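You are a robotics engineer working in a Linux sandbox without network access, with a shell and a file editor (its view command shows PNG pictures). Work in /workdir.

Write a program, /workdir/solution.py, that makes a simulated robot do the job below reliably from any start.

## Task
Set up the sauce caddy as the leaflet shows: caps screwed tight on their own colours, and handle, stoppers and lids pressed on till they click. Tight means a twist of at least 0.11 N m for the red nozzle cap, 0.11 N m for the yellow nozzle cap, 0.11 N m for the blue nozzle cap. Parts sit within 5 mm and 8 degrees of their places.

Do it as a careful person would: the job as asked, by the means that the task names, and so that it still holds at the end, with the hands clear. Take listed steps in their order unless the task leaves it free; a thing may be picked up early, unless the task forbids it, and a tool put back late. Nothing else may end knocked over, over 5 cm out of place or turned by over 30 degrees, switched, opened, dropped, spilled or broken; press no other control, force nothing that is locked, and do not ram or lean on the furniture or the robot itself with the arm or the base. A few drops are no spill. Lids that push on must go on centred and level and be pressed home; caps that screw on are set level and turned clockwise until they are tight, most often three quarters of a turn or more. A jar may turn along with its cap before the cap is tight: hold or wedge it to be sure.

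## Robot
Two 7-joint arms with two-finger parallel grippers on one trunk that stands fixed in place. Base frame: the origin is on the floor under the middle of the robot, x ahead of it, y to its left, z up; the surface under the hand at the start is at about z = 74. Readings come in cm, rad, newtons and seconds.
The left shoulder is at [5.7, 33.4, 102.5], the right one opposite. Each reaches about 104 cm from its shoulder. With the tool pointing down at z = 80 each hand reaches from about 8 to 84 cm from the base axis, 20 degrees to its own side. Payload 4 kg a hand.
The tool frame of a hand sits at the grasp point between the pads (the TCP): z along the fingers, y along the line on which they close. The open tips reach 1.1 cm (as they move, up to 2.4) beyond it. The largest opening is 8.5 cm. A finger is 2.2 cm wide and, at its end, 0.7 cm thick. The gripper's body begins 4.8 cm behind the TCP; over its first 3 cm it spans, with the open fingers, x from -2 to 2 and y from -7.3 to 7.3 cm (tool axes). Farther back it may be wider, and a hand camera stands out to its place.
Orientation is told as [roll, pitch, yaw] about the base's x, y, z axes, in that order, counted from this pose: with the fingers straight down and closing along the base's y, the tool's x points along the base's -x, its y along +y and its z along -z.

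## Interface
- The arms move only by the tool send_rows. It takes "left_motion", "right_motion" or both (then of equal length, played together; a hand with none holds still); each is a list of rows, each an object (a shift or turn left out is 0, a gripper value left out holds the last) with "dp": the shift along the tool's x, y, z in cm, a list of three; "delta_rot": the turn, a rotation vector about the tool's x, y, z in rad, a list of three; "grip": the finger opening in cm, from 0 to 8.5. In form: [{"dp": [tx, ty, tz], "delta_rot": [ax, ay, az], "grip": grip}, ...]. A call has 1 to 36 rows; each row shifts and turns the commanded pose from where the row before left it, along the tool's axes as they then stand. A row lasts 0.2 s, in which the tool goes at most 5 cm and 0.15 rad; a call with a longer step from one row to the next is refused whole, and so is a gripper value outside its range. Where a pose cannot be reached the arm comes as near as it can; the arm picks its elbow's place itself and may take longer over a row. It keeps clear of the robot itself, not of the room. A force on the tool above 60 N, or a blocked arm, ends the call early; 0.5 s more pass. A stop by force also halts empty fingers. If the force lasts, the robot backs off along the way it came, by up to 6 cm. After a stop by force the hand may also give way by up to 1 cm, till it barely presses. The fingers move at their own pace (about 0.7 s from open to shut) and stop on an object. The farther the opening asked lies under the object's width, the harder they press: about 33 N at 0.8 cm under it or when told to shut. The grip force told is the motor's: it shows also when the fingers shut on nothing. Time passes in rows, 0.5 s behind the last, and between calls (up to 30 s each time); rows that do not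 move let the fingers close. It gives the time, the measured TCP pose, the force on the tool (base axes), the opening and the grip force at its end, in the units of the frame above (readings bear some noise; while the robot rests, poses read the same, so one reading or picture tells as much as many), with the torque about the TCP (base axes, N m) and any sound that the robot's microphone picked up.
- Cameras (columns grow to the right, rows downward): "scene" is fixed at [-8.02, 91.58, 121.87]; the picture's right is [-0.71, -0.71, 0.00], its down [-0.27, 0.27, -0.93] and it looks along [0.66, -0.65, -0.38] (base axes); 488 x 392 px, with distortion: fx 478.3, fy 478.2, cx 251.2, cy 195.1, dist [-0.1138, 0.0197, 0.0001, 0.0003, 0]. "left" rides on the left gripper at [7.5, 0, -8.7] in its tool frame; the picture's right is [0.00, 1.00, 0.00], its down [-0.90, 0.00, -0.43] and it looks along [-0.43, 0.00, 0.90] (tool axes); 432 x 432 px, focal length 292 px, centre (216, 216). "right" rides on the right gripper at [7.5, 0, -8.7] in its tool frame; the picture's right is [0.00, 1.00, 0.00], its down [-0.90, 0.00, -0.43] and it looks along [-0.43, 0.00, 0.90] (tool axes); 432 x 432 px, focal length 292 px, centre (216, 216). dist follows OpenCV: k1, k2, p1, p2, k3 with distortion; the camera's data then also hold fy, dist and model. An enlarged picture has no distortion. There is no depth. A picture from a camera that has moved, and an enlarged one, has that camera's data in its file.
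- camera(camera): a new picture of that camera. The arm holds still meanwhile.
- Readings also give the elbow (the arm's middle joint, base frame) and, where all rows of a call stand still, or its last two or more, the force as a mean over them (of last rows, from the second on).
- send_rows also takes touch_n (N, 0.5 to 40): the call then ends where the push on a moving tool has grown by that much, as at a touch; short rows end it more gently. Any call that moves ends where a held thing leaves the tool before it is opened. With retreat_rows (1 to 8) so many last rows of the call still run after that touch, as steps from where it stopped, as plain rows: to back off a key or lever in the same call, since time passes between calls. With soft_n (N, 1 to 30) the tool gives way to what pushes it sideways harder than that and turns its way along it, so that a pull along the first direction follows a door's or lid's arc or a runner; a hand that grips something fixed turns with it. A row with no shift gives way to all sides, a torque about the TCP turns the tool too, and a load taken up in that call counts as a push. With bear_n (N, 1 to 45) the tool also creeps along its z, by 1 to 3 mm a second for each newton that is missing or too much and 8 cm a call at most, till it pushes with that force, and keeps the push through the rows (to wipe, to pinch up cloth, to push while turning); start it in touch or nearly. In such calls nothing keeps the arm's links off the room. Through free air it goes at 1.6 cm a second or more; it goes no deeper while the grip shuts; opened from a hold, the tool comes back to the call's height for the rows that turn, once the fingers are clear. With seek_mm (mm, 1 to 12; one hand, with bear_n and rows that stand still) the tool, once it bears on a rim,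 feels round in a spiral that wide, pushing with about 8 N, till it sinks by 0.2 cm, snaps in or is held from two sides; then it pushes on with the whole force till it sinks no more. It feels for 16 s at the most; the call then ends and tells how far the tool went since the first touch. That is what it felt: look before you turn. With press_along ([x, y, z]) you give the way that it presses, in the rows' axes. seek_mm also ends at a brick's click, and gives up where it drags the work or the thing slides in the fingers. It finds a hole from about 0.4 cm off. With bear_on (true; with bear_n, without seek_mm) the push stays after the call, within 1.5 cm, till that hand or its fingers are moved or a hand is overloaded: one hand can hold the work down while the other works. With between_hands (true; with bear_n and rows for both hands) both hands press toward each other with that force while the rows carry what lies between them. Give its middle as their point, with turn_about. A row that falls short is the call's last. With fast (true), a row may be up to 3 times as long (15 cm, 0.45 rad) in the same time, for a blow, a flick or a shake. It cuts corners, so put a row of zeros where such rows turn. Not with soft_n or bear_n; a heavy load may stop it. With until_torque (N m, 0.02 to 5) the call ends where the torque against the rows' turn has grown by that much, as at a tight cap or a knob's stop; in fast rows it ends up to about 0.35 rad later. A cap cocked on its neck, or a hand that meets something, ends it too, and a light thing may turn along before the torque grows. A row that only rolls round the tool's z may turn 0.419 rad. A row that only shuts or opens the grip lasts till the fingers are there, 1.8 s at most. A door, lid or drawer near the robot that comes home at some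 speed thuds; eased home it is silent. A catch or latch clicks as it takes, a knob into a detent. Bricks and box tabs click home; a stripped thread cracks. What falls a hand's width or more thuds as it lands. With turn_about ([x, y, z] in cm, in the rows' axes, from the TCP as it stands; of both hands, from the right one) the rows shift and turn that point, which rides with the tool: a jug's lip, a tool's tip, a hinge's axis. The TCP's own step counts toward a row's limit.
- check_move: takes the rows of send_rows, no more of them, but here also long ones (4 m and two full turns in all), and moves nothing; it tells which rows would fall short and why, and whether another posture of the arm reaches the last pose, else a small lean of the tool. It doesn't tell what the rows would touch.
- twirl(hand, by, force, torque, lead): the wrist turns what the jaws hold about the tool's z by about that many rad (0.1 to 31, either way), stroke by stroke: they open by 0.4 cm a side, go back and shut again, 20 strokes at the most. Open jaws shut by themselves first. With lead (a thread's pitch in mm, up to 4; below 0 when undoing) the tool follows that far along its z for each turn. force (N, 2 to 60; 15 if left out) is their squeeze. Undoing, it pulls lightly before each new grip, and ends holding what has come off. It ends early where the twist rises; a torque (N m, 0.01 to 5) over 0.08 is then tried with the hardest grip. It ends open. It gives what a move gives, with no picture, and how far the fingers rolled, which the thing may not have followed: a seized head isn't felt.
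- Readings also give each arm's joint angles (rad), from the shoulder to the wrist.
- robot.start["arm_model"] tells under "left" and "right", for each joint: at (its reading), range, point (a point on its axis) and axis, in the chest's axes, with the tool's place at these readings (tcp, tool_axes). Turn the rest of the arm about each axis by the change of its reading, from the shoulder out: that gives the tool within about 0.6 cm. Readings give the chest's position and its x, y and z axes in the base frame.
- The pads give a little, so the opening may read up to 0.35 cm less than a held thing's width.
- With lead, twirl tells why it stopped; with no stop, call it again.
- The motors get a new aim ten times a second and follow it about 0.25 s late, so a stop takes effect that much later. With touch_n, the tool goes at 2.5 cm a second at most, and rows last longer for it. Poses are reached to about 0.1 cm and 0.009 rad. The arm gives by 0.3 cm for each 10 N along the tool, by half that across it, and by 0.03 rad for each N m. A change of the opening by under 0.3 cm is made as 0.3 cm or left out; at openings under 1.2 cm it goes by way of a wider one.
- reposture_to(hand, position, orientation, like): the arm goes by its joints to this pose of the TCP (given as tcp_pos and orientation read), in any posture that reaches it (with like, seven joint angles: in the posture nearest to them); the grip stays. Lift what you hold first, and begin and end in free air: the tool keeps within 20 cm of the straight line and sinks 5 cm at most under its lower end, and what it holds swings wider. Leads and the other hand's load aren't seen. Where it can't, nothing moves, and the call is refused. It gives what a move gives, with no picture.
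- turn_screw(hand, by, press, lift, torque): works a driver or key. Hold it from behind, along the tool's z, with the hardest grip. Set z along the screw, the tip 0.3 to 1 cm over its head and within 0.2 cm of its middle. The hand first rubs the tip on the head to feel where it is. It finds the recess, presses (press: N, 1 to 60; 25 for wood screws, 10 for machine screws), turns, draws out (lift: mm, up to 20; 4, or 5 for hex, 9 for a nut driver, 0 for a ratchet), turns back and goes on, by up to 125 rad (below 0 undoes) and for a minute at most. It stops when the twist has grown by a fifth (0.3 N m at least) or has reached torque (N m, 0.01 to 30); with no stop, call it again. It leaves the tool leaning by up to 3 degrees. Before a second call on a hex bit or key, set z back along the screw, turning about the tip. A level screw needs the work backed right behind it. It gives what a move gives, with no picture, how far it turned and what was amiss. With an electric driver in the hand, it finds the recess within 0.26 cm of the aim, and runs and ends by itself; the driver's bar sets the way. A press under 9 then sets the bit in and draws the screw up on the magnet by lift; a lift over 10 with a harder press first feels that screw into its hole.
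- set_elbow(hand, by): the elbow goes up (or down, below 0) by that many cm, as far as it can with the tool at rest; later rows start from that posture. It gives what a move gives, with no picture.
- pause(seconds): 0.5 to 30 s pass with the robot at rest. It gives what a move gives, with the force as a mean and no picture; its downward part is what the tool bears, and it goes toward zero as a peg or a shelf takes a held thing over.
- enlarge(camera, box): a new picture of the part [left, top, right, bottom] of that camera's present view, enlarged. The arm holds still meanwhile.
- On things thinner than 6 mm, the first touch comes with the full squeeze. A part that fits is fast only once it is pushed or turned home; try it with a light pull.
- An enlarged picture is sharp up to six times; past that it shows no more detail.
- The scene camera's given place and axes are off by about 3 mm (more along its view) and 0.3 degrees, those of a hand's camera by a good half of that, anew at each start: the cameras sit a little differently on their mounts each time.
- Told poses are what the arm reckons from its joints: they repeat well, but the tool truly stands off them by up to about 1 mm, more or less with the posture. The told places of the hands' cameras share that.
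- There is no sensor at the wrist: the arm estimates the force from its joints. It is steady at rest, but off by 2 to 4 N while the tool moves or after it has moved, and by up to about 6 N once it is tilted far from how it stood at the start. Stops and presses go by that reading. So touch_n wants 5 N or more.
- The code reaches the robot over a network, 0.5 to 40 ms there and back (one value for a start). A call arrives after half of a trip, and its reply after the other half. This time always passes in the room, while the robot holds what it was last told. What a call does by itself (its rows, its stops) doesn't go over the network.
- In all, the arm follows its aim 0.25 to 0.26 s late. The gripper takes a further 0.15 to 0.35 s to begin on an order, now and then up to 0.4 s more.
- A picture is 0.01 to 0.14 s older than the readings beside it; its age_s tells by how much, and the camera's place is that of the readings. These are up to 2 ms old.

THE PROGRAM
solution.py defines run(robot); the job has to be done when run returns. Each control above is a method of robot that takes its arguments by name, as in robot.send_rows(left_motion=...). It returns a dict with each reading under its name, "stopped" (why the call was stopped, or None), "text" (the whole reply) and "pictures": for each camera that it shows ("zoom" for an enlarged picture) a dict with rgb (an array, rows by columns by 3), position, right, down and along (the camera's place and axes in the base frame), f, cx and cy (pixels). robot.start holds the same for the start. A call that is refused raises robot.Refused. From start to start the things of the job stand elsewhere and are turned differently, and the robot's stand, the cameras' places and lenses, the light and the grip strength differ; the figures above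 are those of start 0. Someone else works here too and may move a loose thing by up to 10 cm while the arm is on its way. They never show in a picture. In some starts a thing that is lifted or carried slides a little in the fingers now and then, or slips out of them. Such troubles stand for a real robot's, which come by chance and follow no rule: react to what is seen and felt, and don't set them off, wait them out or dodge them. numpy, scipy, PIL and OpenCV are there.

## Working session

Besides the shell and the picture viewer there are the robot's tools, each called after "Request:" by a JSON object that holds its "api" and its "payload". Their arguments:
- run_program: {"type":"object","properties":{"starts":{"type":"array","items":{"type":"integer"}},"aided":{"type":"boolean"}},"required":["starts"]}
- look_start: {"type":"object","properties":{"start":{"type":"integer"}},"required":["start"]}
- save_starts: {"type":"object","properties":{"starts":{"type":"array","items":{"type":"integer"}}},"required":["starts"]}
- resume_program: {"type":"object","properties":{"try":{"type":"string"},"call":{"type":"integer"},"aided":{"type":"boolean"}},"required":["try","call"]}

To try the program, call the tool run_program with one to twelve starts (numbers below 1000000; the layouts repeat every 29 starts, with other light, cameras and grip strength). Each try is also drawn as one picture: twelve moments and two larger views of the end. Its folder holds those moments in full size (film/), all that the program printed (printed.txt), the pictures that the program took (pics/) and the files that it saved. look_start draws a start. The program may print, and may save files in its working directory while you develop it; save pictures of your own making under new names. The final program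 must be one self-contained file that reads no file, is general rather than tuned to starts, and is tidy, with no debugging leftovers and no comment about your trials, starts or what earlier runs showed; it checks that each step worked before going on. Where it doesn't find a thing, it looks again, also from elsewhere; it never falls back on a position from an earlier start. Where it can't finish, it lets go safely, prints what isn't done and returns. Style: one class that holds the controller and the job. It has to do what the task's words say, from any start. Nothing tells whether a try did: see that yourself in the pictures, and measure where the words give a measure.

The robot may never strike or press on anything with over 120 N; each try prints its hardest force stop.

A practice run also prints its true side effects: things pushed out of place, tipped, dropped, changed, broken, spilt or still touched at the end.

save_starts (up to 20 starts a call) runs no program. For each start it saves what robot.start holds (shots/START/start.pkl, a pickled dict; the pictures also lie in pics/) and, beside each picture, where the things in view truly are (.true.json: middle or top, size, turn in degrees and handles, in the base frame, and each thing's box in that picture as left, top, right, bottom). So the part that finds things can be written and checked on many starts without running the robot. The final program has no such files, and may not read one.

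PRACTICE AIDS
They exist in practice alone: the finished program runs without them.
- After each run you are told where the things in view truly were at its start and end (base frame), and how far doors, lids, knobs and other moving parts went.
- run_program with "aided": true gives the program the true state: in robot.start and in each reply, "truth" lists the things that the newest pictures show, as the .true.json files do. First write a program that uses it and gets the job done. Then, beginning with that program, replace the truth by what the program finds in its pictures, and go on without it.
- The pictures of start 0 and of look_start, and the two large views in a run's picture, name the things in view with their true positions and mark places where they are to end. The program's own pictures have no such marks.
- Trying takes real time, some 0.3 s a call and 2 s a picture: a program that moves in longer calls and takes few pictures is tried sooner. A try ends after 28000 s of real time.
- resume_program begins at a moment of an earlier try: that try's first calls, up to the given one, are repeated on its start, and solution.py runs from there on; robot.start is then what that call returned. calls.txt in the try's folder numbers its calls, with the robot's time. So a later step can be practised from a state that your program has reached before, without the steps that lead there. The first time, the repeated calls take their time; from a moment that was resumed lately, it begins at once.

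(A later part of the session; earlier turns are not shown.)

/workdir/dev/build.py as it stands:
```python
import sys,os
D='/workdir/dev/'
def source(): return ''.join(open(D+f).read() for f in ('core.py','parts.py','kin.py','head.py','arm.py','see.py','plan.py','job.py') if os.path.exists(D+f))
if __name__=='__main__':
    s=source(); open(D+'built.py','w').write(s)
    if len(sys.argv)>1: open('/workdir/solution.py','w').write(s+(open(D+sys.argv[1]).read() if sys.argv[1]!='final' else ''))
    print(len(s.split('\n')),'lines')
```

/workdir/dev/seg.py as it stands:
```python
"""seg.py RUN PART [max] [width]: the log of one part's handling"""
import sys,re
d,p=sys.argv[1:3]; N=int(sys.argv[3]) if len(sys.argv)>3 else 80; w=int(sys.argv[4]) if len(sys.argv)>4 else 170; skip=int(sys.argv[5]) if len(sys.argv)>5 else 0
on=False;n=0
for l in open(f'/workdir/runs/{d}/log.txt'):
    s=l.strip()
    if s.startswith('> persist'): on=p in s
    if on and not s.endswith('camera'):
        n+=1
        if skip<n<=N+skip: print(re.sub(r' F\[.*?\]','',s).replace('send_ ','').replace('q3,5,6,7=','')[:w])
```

```bash
cd /workdir; python3 dev/seg.py 036_start263 "peanut bottle" 22 170 | tail -n +4; grep -n -i "force" runs/036_start247/log.txt | grep -v "touch_n" | cut -c1-260 | head -5
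```

```text
> pick peanut bottle {hand=left width=2.92 opening=4.62 tilt=0.17 tool=[51.22 27.46 88.03|t10 y-164] local=[1.93 0.00 13.10|t10 y0] cost=1.02 goal=[62.92 -6.76 75.25|t0 y
#129 r n27  t189 [30.01 -54.04 107.97|t0 y-92] w0.0 e144 [-0.0, 0.0, 1.4, 2.3]
#130 repos r n0  t194 [30.03 -53.98 107.99|t0 y-92] w0.0 e144 [-1.4, 0.2, 1.4, 2.0]
#131 l n1  t195 [30.01 53.99 107.99|t0 y92] w4.62 e144 [-1.4, 0.2, 1.4, 2.0]
#133 l n19  t199 [52.51 27.84 95.92|t10 y-164] w4.62 e136 [-0.6, 0.3, 1.4, -0.6]
= refit peanut bottle True m0.89 [50.94 27.40 74.80|t0 y-164] err 0.04,-0.10,0.05 t0/0
#136 l n10 {'touch_n': 10} t203 [51.20 27.43 88.03|t10 y-164] w4.62 e134 [-0.6, 0.3, 1.2, -0.7]
#137 l n1  t205 [51.21 27.48 88.07|t10 y-164] w2.89 e134 [-0.6, 0.3, 1.2, -0.7]
#139 l n4 {'touch_n': 14} t207 [51.24 27.50 90.53|t10 y-164] w2.89 e135 [-0.6, 0.3, 1.2, -0.7]
= pick True 29.6s
> place left None @309s
#141 l n36  t208 [51.18 27.59 104.99|t10 y-164] w0.0 e138 [-0.7, 0.2, 1.6, -0.6] stopped in row 4 (left hand): the held thing left the tool; the commanded pose is now the
! place RuntimeError('the peanut bottle slipped out of the hand')
! bring RuntimeError('the peanut bottle slipped out of the hand')
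> recover 0 @312s
> relocate peanut bottle False @312s
#142 l n1  t210 [51.18 27.55 105.00|t10 y-164] w8.51 e138 [-0.7, 0.2, 1.6, -0.6]
#144 l n31  t216 [47.18 26.02 105.00|t0 y23] w8.51 e135 [-1.5, 0.7, 1.6, 1.9] heard: thud
#145 set_e l n0 {'by': np.float64(7.516483000393008)} t219 [47.22 25.99 104.99|t0 y23] w8.51 e142 [-0.8, 0.3, 1.4, 2.3]
398:      #347 twirl r n0 {'by': 9, 'force': 15, 'torque': 0.25, 'lead': 3.3000000000000003} t565 [46.22 -6.90 111.50|t0 y-178] w5.62 F[-1.2, -1.2, 2.8] e136 q3,5,6,7=[-1.9, -0.6, 1.8, -0.0] fingers rolled: 5.777 strokes: 5 stopped: the twist at the wrist rose
530:      #476 twirl r n0 {'by': 9, 'force': 15, 'torque': 0.25, 'lead': 3.3000000000000003} t794 [46.22 -6.93 111.69|t0 y-148] w5.7 F[0.5, -0.7, 0.7] e141 q3,5,6,7=[-0.5, 0.2, 1.6, -0.2] fingers rolled: 5.812 strokes: 5 stopped: the twist at the wrist rose to
666:      #605 twirl r n0 {'by': 9, 'force': 15, 'torque': 0.25, 'lead': 3.3000000000000003} t999 [46.12 -7.08 111.58|t1 y-170] w5.62 F[-1.1, -0.1, 1.3] e141 q3,5,6,7=[-0.2, 0.1, 1.6, -0.5] fingers rolled: 6.126 strokes: 4 stopped: the twist at the wrist rose 
807:    #727 send_ r n5 {'bear_n': 30} t1149 [62.57 -11.45 93.04|t1 y-90] w0.0 F[0.9, -0.3, 2.2] e131 q3,5,6,7=[-0.4, 0.3, 1.3, 1.0] heard: snap stops so far: 1, the hardest at 60 N stopped in row 5 (right hand): the force on the too
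```

```bash
cd /workdir/dev; sed -n 1,213p see.py; sed -n 258,380p see.py
```

```text
    # ------------------------------------------------------------ seeing

    def view_of(self, hand, picture):
        u, _, vt = np.linalg.svd(np.c_[picture["right"], picture["down"], picture["along"]])
        told = pose(picture["position"], u @ vt)
        fingers = gripper(round(self.opening(hand), 1)), told @ inverse(MOUNT)
        return Record(hand=hand, told=told, T=told @ nudged(np.eye(4), self.mount_error[hand]), f=picture["f"],
                      centre=np.array([picture["cx"], picture["cy"]]) - 0.5, size=picture["rgb"].shape[1::-1],
                      hands=[fingers, self.solid_of(OTHER[hand])],
                      image=(picture["rgb"] / self.white).astype(np.float32))

    def look(self, hand):
        picture = self.robot.camera(camera=hand)["pictures"][hand]
        self.white = white_of(picture["rgb"])
        return self.view_of(hand, picture)

    def clearest(self, item, T, views, count):
        """The views that show the most of the item, were it at T."""
        points, others = apply(T, item.skin[::len(item.skin) // 40 + 1]), self.others(*self.stack(item))
        shares = [in_sight(view, points, others).mean() for view in views]
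        worth = [share * view.f / norm(view.T[:3, 3] - T[:3, 3]) for share, view in zip(shares, views)]
        return [views[i] for i in np.argsort(worth)[::-1][:count] if shares[i] > 0.25]

    def edges(self, item, T, views, reach):
        """The edges that the views show of the item and of what is fixed on it, were it at T."""
        pieces = [(item.shape, T)] + [(each.shape, T @ inverse(item.T) @ each.T) for each in self.stack(item)[1:]]
        others = self.others(*self.stack(item))
        return [find_edges(view, *pieces[i], reach, others + pieces[:i] + pieces[i + 1:])
                for view in views for i in range(1 if item is self.tray else len(pieces))]

    def fit(self, item, T, views, doubt, reaches, frame=None):
        """Moves the pose T till the item's outline lies on the pictures' edges.

        The doubt holds the likely error of T along and about the frame's axes.
        """
        frame = pose(apply(T, item.shape.middle)) if frame is None else frame
        local, change, stiffness = inverse(frame) @ T, np.zeros(6), np.asarray(doubt, float) ** -2
        for reach in reaches:
            matrix, pull = np.diag(stiffness), -stiffness * change
            for edges in self.edges(item, T, views, reach):
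                slope = slopes(edges, frame)
                matrix, pull = matrix + slope.T * edges.weight @ slope, pull + slope.T * edges.weight @ edges.shift
            change = change + np.linalg.solve(matrix, pull)
            T = frame @ nudged(np.eye(4), change) @ local
        return T

    def match(self, item, T, views):
        """The share of the item's visible outline that the pictures confirm at T; nan if too little is in sight."""
        found = self.edges(item, T, views, 0.2)
        say = sum(edges.say.sum() for edges in found)
        return sum(edges.say @ edges.confirmed for edges in found) / say if say > 6 else np.nan

    def calibrate(self, views):
        """Adjusts the cameras' mounts together with the poses of the things found."""
        items = self.known(self.leaflet)
        near = [self.clearest(item, item.T, views, 8) for item in items]
        for reach in (0.4, 0.3, 0.2, 0.2):
            stiffness = np.concatenate([(0.2, 0.2, 0.2, 0.005, 0.005, 0.005)] * 2
                                       + [rest_doubt(item.T, 1) for item in items]) ** -2
            matrix, pull = np.diag(stiffness), np.zeros(len(stiffness))
            pull[:12] = -stiffness[:12] * np.concatenate(list(self.mount_error.values()))
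            for i, item in enumerate(items):
                for view in near[i]:
                    edges = find_edges(view, item.shape, item.T, reach, self.others(item))
                    slope = np.c_[-slopes(edges, view.T), slopes(edges, pose(middle_of(item)))]
                    at = np.r_[np.arange(6) + 6 * list(SIDE).index(view.hand), np.arange(6) + 6 * i + 12]
                    matrix[np.ix_(at, at)] += slope.T * edges.weight @ slope
                    pull[at] += slope.T * edges.weight @ edges.shift
            changes = np.linalg.solve(matrix, pull).reshape(-1, 6)
            for hand, change in zip(SIDE, changes):
                self.mount_error[hand] = self.mount_error[hand] + change
            for view in views:
                view.T = view.told @ nudged(np.eye(4), self.mount_error[view.hand])
            for item, change in zip(items, changes[2:]):
                frame = pose(middle_of(item))
                item.T = self.settled(item, nudged(frame, change) @ inverse(frame) @ item.T)

    # ------------------------------------------------------------ finding

    def beyond_board(self, points):
        if self.board.T is None:
            return -10
        return (np.abs(apply(inverse(self.board.T), points)[..., :2]) - BOARD_SIZE).max(-1)

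    def over_table(self, points):
        local = np.zeros(points.shape) if self.board.T is None else apply(inverse(self.board.T), points)
        return ((local[..., :2] > WORK_AREA[0]) & (local[..., :2] < WORK_AREA[1])).all(-1)

    def settled(self, item, T):
        """The pose near T in which the item would be at rest on the board or the table."""
        shape, axes, middle = item.shape, T[:3, :3], apply(T, item.shape.middle)
        sides = [Z, -Z, unit(axes[2] * (1, 1, 0))] if is_round(item) else [Z, -Z, X, -X]
        levelling = min((swing(axes @ side, Z) for side in sides), key=norm)
        beyond = self.beyond_board(middle)
        leaning = norm(levelling) > (0.12 if -1 < beyond < shape.bound and axes[2, 2] > 0.8 else 0.3)
        if not leaning:
            axes = turn(levelling) @ axes
        if is_round(item):
            axes = turn(Z * np.arctan2(axes[1, 2], axes[0, 2])) @ turn(Y * tilt_of(axes))
        return resting(shape, axes, *middle[:2], TABLE if beyond > (-1 if leaning else 0.4) else BOARD)

    def evidence(self, item, view):
        """Which pixels look like the item, and which ones no other thing accounts for."""
        colours, image = set(item.shape.colours) - {"white"}, view.image
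        if "steel" in colours:
            grey = cv2.GaussianBlur(image.mean(2), None, 1)
            like = ramp(np.hypot(*np.gradient(grey)), 0.008, 0.03) * likeness(image, "steel")
        else:
            like = np.max([likeness(image, colour) for colour in colours], axis=0)
        alike = [(other.shape, other.T) for other in self.known(*self.stack(item)) if other is self.leaflet
                 or {"steel", "black", "brown"} & colours or colours & set(other.shape.colours)]
        free = cv2.resize(self.over_table(table_seen(view)).astype(np.float32), view.size)
        for shape, T in alike + view.hands:
            for piece in shape.pieces:
                corners = apply(T, piece)
                corners = corners[(corners - view.T[:3, 3]) @ view.T[:3, 2] > 1]
                if len(corners) > 2:
                    cv2.fillConvexPoly(free, cv2.convexHull(project(view, corners).astype(np.int32)), 0)
        free = cv2.erode(free, np.ones((5, 5)))
        size = 0.2 * np.median(np.ptp(item.shape.corners, axis=0)) * view.f / (view.T[2, 3] - BOARD)
        return cv2.GaussianBlur(like.astype(np.float32) * free, None, size) * free, free

    def likely_spots(self, views, maps, height, count):
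        """The points at this height where the views agree best that there is something."""
        grid = np.stack(np.meshgrid(np.arange(10, 105, 0.5), np.arange(-80, 85, 0.5), height), -1)[:, :, 0]
        total, seen = np.zeros((2, *grid.shape[:2]))
        for view, (like, free) in zip(views, maps):
            at = project(view, grid).astype(np.float32)
            total += cv2.remap(like, at, None, cv2.INTER_LINEAR)
            seen += cv2.remap(free, at, None, cv2.INTER_LINEAR)
        score = total / (seen + 0.7) * self.over_table(grid)
        peaks = (score == cv2.dilate(score, np.ones((9, 9)))) & (score > max(0.2 * score.max(), 0.02))
        return grid[peaks][np.argsort(-score[peaks])[:count]]

    def edge_lean(self, item, spot):
        """How the item would stand, were it at this spot and half on the board's edge; nothing if it is not near."""
        if not is_round(item) or is_tiny(item) or not -1 < self.beyond_board(spot) < item.shape.bound:
            return []
        outward = unit(np.array([self.beyond_board(spot + way) - self.beyond_board(spot - way) for way in (X, Y, Z)]))
        return [turn(0.29 * np.cross(Z, outward))]

    def attitudes(self, item):
        """The ways in which the item may rest, in groups, the usual one first."""
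        facing = np.eye(3) if self.board.T is None else self.board.T[:3, :3]
        yield [facing @ turn(Z * yaw) for yaw in ([0] if is_round(item) else np.linspace(-0.45, 0.45, 9))]
        for tilt in (np.pi / 2, np.pi * is_round(item), 0.8, 2.15) if item.holds else ():
            yield [turn(Z * yaw) @ turn(Y * tilt) for yaw in np.arange(1 if tilt == np.pi else 20) * np.pi / 10]

    def guesses(self, item, views, maps, group):
        """The few likeliest poses of the item in a group of attitudes, each with the views that show it best."""
        shape, others, found = item.shape, self.others(*self.stack(item)), []
        shifts = box(*[np.arange(-2, 2.1, 0.4) * max(shape.bound / 5, 1)] * 2, (0,))
        height = apply(resting(shape, group[0], 0, 0, BOARD - 0.3), shape.middle)[2]
        for spot in self.likely_spots(views, maps, height, 10 if is_dull(item) else 5):
            near = self.clearest(item, resting(shape, group[0], *spot[:2], BOARD), views, 4)
            for axes in group + (self.edge_lean(item, spot) if group[0][2, 2] > 0.9 else []) if len(near) > 1 else []:
                T = self.settled(item, resting(shape, axes, *spot[:2], BOARD))
                totals, counts = zip(*(rough_match(view, shape, T, shifts, others) for view in near))
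                scores = sum(totals) / (sum(counts) + 15)
                found.append((scores.max(), nudged(T, np.r_[shifts[scores.argmax()], 0, 0, 0]), near))
        return [guess[1:] for guess in sorted(found, key=lambda guess: -guess[0])[:4]]

    def is_borne(self, item, T):
        """Whether the item at T would touch something without sinking far into anything."""
        gaps = self.gaps(balls_at(item.skin), T, self.others(*self.stack(item)))
        return -max(item.shape.bound / 4, 0.5) < gaps.min() < (0.5 if is_round(item) else 2)

    def seek(self, item, views, least=0.55, upset=False):
        """Searches the views for the item, wherever and however it lies. Returns its pose or None.

        An item that may have been upset need not lie flat: it may be propped on something.
        """
        maps, found = [self.evidence(item, view) for view in views], [(least, None)]
        wide = np.array([1, 0.8, 0.6]) * max(item.shape.bound / 5, 1)
        for rank, group in enumerate(self.attitudes(item)):
            for T, near in self.guesses(item, views, maps, group):
                T = self.fit(item, T, near, (1, 1, 0.3, 0.1, 0.1, 0.2), (*wide[1:], 0.5, 0.3))
                near = self.clearest(item, T, views, 6)
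                if upset:
                    propped = self.fit(item, T, near, (2, 2, 2, 0.5, 0.5, 0.5), (*wide.repeat(3), 0.4, 0.3, 0.2, 0.2))
                    points = apply(propped, item.skin)
                    sunk = (np.where(self.beyond_board(points) < -0.7, BOARD, TABLE) - points[:, 2]).max()
                    handicap = 0.04 * min(rank, 1) + 0.03 + 0.07 * is_round(item) + (sunk > 0.5)
                    found.append((self.match(item, propped, near) - handicap, raised(propped, max(sunk, 0))))
                for reaches in ((0.4, 0.3), (0.2, 0.2)):
                    T = self.settled(item, T)
                    T = self.fit(item, T, near, rest_doubt(T, 1), reaches)
                T = self.settled(item, T)
                found.append((self.match(item, T, near) - 0.04 * rank, T))
            found = [pair for pair in found if pair[1] is None or pair[0] > least and self.is_borne(item, pair[1])]
            quality, T = max(found, key=lambda pair: pair[0])
            if quality > 0.6 + 0.45 / item.shape.bound or rank > 1 and not upset:
                break
        return T

    def view_facing(self, part, axis):
        """A close view of the part from as nearly along the axis as the hands can get."""
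        middle, options = middle_of(part), []
        for hand, spin in product(SIDE, spins()[::2]):
            tool = within_reach(hand, pose(middle) @ spin @ downward((-12, 0, 19), 0))
            facing = abs(axis @ unit((tool @ MOUNT)[:3, 3] - middle))
            hidden = self.hidden_share(tool, 8.5, apply(part.T, part.skin), self.others(part))
            cost = self.pose_cost(hand, tool, 0) + 0.5 * self.parked[hand] + 9 * (hidden - facing)
            options.append((cost, hand, tool))
        _, hand, tool = min(options, key=lambda option: option[0])
        self.use(hand)
        self.travel(hand, tool, 8.5)
        view = self.look(hand)
        if not self.refit(part, view):
            raise RuntimeError(f"the {part.name} has left its place")
        return view

    def view_over(self, hand, spot, bearing, height=105):
        """A view from above the spot, looking about that way."""
        self.use(hand)
        poses = [within_reach(hand, downward((*spot[:2], height), bearing + change))
                 for change in (0, 0.3, -0.3, 0.6, -0.6, 0.9, -0.9)]
        self.travel(hand, min(poses, key=lambda T: max(strain(hand, T), 1)), None if self.held[hand] else 8.5)
        return self.look(hand)

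    def overview(self, views, scatter):
        """Adds views of the whole board from many sides, starting where the tray is likely to be seen."""
        for hand, side in SIDE.items():
            for x, y, bearing in STATIONS + scatter * self.random.uniform(-1, 1, STATIONS.shape) * (5, 6, 0.5):
                middle = next(T for T in (self.board.T, self.tray.T, upright((55, 0, TABLE))) if T is not None)
                heading = np.arctan2(middle[1, 0], middle[0, 0])
                views.append(self.view_over(hand, apply(middle, (x, side * y, 0)), heading + side * bearing))
                if self.tray.T is None:
                    self.tray.T = self.seek(self.tray, views, 0.4)

    def survey(self):
        """Finds everything, looking again from elsewhere while something is missing."""
        views = [self.look(hand) for hand in SIDE]
        for scatter in (0, 1, 1.5):
            self.overview(views, scatter)
            self.tray.T = self.seek(self.tray, views, 0.4)
            if self.tray.T is None:
                continue
            self.calibrate(views)
            self.find_board(views)
            self.find_leaflet(views)
            for least in (0.55, 0.48):
                self.find_parts(views, least)
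                self.calibrate(views)
            self.find_board(views)
            if all(part.T is not None for part in self.parts):
                break
        if self.tray.T is None:
            raise RuntimeError("the tray is nowhere to be seen")
        self.fixtures = [(STAND, self.leaflet.T), (NEIGHBOURS, self.board.T)]
        self.fixtures += [(CLIPS[part.shape is HANDLE], part.T) for part in self.known(self.leaflet, self.tray)
                          if not is_round(part) and tilt_of(part.T) < 0.1]

    def best_fit(self, item, T, views, doubts, frame=None):
        """A fit close to T, or one farther off if that is clearly better, with its match."""
        close, far = (self.fit(item, T, views, doubt, reaches, frame) for doubt, reaches in zip(
            doubts, ((0.5, 0.35, 0.25, 0.2), (1.8, 1.4, 1, 0.7, 0.5, 0.3, 0.2))))
        fits = [(np.nan_to_num(self.match(item, fit, views), nan=0.5), fit) for fit in (close, far)]
        return fits[int(fits[1][0] > max(fits[0][0] + 0.15, 0.55))]

    def refit(self, item, *views):
        """Corrects the pose of a thing, and of what it is fixed to, from close views. Tells whether it is there."""
        item = self.root(item)
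        for hand, load in self.held.items():
            if load and load.part is item:
                self.refit_load(hand, *views)
                return True
        quality, T = self.best_fit(item, item.T, views, [rest_doubt(item.T, slack) for slack in (0.4, 2)])
        if quality > 0.4:
            self.update(item, T)
        return quality > 0.4

    def refit_load(self, hand, *views):
        """Corrects the pose of the part in the hand, which may have slid or swung round between the pads."""
        load, tcp = self.held[hand], self.tcp(hand)
        swivel, skew = 0.4 / load.part.shape.bound, 0.1 if is_shallow(load.part, load.grasped) else 0.005
        doubts = (0.15, 0.04, 0.1, skew, 0.02, 0.005), (0.5, 0.1, 0.8, skew + 0.015, swivel, 0.02)
        if by_edges(load.part, load.width):
            doubts = [(slack, slack, slack, 0.1, 0.1, 0.05) for slack in (0.2, 0.5)]
        pads = backed(tcp, -2)
        quality, T = self.best_fit(load.part, tcp @ load.grasped, views, doubts, pads)
        if quality < 0.45 and load.part.base is self.tray:
            for by in np.linspace(-1.4, 1.4, 12):
                swung = pads @ pose(axes=turn(Y * by)) @ inverse(pads) @ tcp @ load.grasped
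                fit = self.best_fit(load.part, swung, views, doubts, pads)
                quality, T = fit if fit[0] > max(quality, 0.65) else (quality, T)
        if quality > 0.4:
            load.local = inverse(tcp) @ T
            self.update(load.part, T)

    def look_round(self, item):
        """Views of the item's last known place from three sides."""
        busy = [hand for hand in SIDE if self.held[hand]]
        hand = busy[0] if busy else "left" if item.T[1, 3] > 0 else "right"
        return [self.view_over(hand, middle_of(item) - turn(Z * bearing) @ X * 4, bearing, 105 + 5 * len(busy))
                for bearing in SIDE[hand] * np.array([0.4, 1.6, 2.8])]

    def identify(self, item, views):
        """Notes where the views show the item: loose somewhere or on its seat. Tells whether they show it."""
        T = self.seek(item, views, 0.65 if item.mounted else 0.55 if len(views) < 4 else 0.5, bool(item.holds))
        if item.base is not None and item.base.T is not None:
            seat = item.T if item.mounted else seat_of(item)
            if T is None or norm(T[:3, 3] - seat[:3, 3]) < 1.2:
                near = self.fit(item, seat, views, (0.2, 0.2, 0.2, 0.01, 0.01, 0.01), (0.4, 0.3, 0.2))
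                alike = item.shape.colours[0] == item.base.shape.colours[0] and not item.mounted
                least = (0.65 if alike else 0.45) if T is None else self.match(item, T, views) - 0.1
                if T is not None and tilt_of(T) < 0.1 or self.match(item, near, views) > least:
                    self.update(item, seat)
                    item.mounted = True
                    return True
        if T is not None:
            self.update(item, T)
            item.mounted, item.fast, item.upset = False, False, True
        return T is not None

    def relocate(self, item, widely=False):
        """Finds a thing again that may not be where it was, first round that place and then all over the board."""
        views, item.lost = [] if item.T is None else self.look_round(item), False
        for scatter in (None, 0, 1)[widely or not views:]:
            if scatter is not None:
                if any(self.held.values()):
                    break
                self.overview(views, scatter)
            near = self.clearest(self.tray, self.tray.T, views, 6)
            found = near and self.refit(self.tray, *near) and self.match(self.tray, self.tray.T, near) > 0.6
            found = found or self.identify(self.tray, views)
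            if found if item is self.tray else self.identify(item, views):
                return
        item.lost = True
        raise RuntimeError(f"the {item.name} is nowhere to be seen")
```

```bash
cd /workdir/dev; sed -n 1,50p core.py; grep -n "#" built.py | grep -v -- "-----" | cut -c1-150 | sed -n 1,40p; grep -n -i "start [0-9]\|trial\|debug\|earlier run\|open(\|print(" built.py
```

```text
"""Sets up the sauce caddy as its leaflet shows.

Things are found by fitting their outlines to the hand cameras' pictures. Grasps and routes are chosen with a model
of the arms and of what stands on the table. Lengths are in cm, angles in rad and poses are 4 x 4 matrices.
"""
from functools import lru_cache
from itertools import product
from types import SimpleNamespace as Record

import cv2
import numpy as np
from numpy.linalg import inv as inverse, norm
from scipy.spatial import ConvexHull
from scipy.spatial.transform import Rotation

X, Y, Z = np.eye(3)
SIDE, OTHER = {"left": 1, "right": -1}, {"left": "right", "right": "left"}

TABLE, BOARD, FLOOR = 74.0, 74.8, 0.4  # tops of the table and the board, thickness of the tray's floor
ROW, PITCH = 3.05, 6.0  # the tray's cells, from its middle
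BOARD_SIZE = 15.5, 42  # half of each side
WORK_AREA = (-20, -58), (36, 60)  # corners in the board's frame
LEAD, CAP_HOME = 0.33, 10.62  # the thread's pitch, a tight cap's height on its bottle
TIGHT = 0.2  # N m, the twist asked for with a margin
SIDE_HOLDS = [(4.96, 3.6, 1.2), (4.96, 3.6, 0.6)]  # holds on a bottle's body

UPPER_ARM, FOREARM, WRIST, REACH = 42.08, 31.43, 31.0, 72.8
CRUISE, STANDOFF = 92.5, 8.0  # a height above everything, the distance for a last look before a grasp
HUB = np.array([42, 22, 111.0])  # free air for the left hand, mirrored for the right
STATIONS = np.array([(6, 10, 0.25), (-6, 38, 0.25), (-2, 42, 1.6), (-5, 20, 1.6), (-7, 12, 3.2), (8, 36, 2.9)])
STOP_COST = 3  # of setting a part down or handing it over on the way
TILTS = [0] + [sign * tilt for tilt in (0.17, 0.35, 0.55, 0.8, 1.05, 1.3, np.pi / 2, 1.8, 2.05) for sign in (1, -1)]


# ---------------------------------------------------------------- poses

def unit(v):
    return v / np.maximum(norm(v, axis=-1, keepdims=True), 1e-9)


def turn(vector):
    return cv2.Rodrigues(np.asarray(vector, float))[0]


def turn_vector(matrix):
    return Rotation.from_matrix(matrix).as_rotvec()


def pose(position=(0, 0, 0), axes=np.eye(3)):
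    T = np.eye(4)
19:TABLE, BOARD, FLOOR = 74.0, 74.8, 0.4  # tops of the table and the board, thickness of the tray's floor
20:ROW, PITCH = 3.05, 6.0  # the tray's cells, from its middle
21:BOARD_SIZE = 15.5, 42  # half of each side
22:WORK_AREA = (-20, -58), (36, 60)  # corners in the board's frame
23:LEAD, CAP_HOME = 0.33, 10.62  # the thread's pitch, a tight cap's height on its bottle
24:TIGHT = 0.2  # N m, the twist asked for with a margin
25:SIDE_HOLDS = [(4.96, 3.6, 1.2), (4.96, 3.6, 0.6)]  # holds on a bottle's body
28:CRUISE, STANDOFF = 92.5, 8.0  # a height above everything, the distance for a last look before a grasp
29:HUB = np.array([42, 22, 111.0])  # free air for the left hand, mirrored for the right
31:STOP_COST = 3  # of setting a part down or handing it over on the way
1955:            print(f"Setback: {trouble}.")
1999:        print(f"Not done: {', '.join(undone)}." if undone else "The caddy is set up.")
```

```bash
cd /workdir/dev; python3 build.py final; cmp ../solution.py v035/solution.py && echo same; tail -4 ../solution.py
```

```text
2004 lines
same


def run(robot):
    SauceCaddy(robot).run()
```

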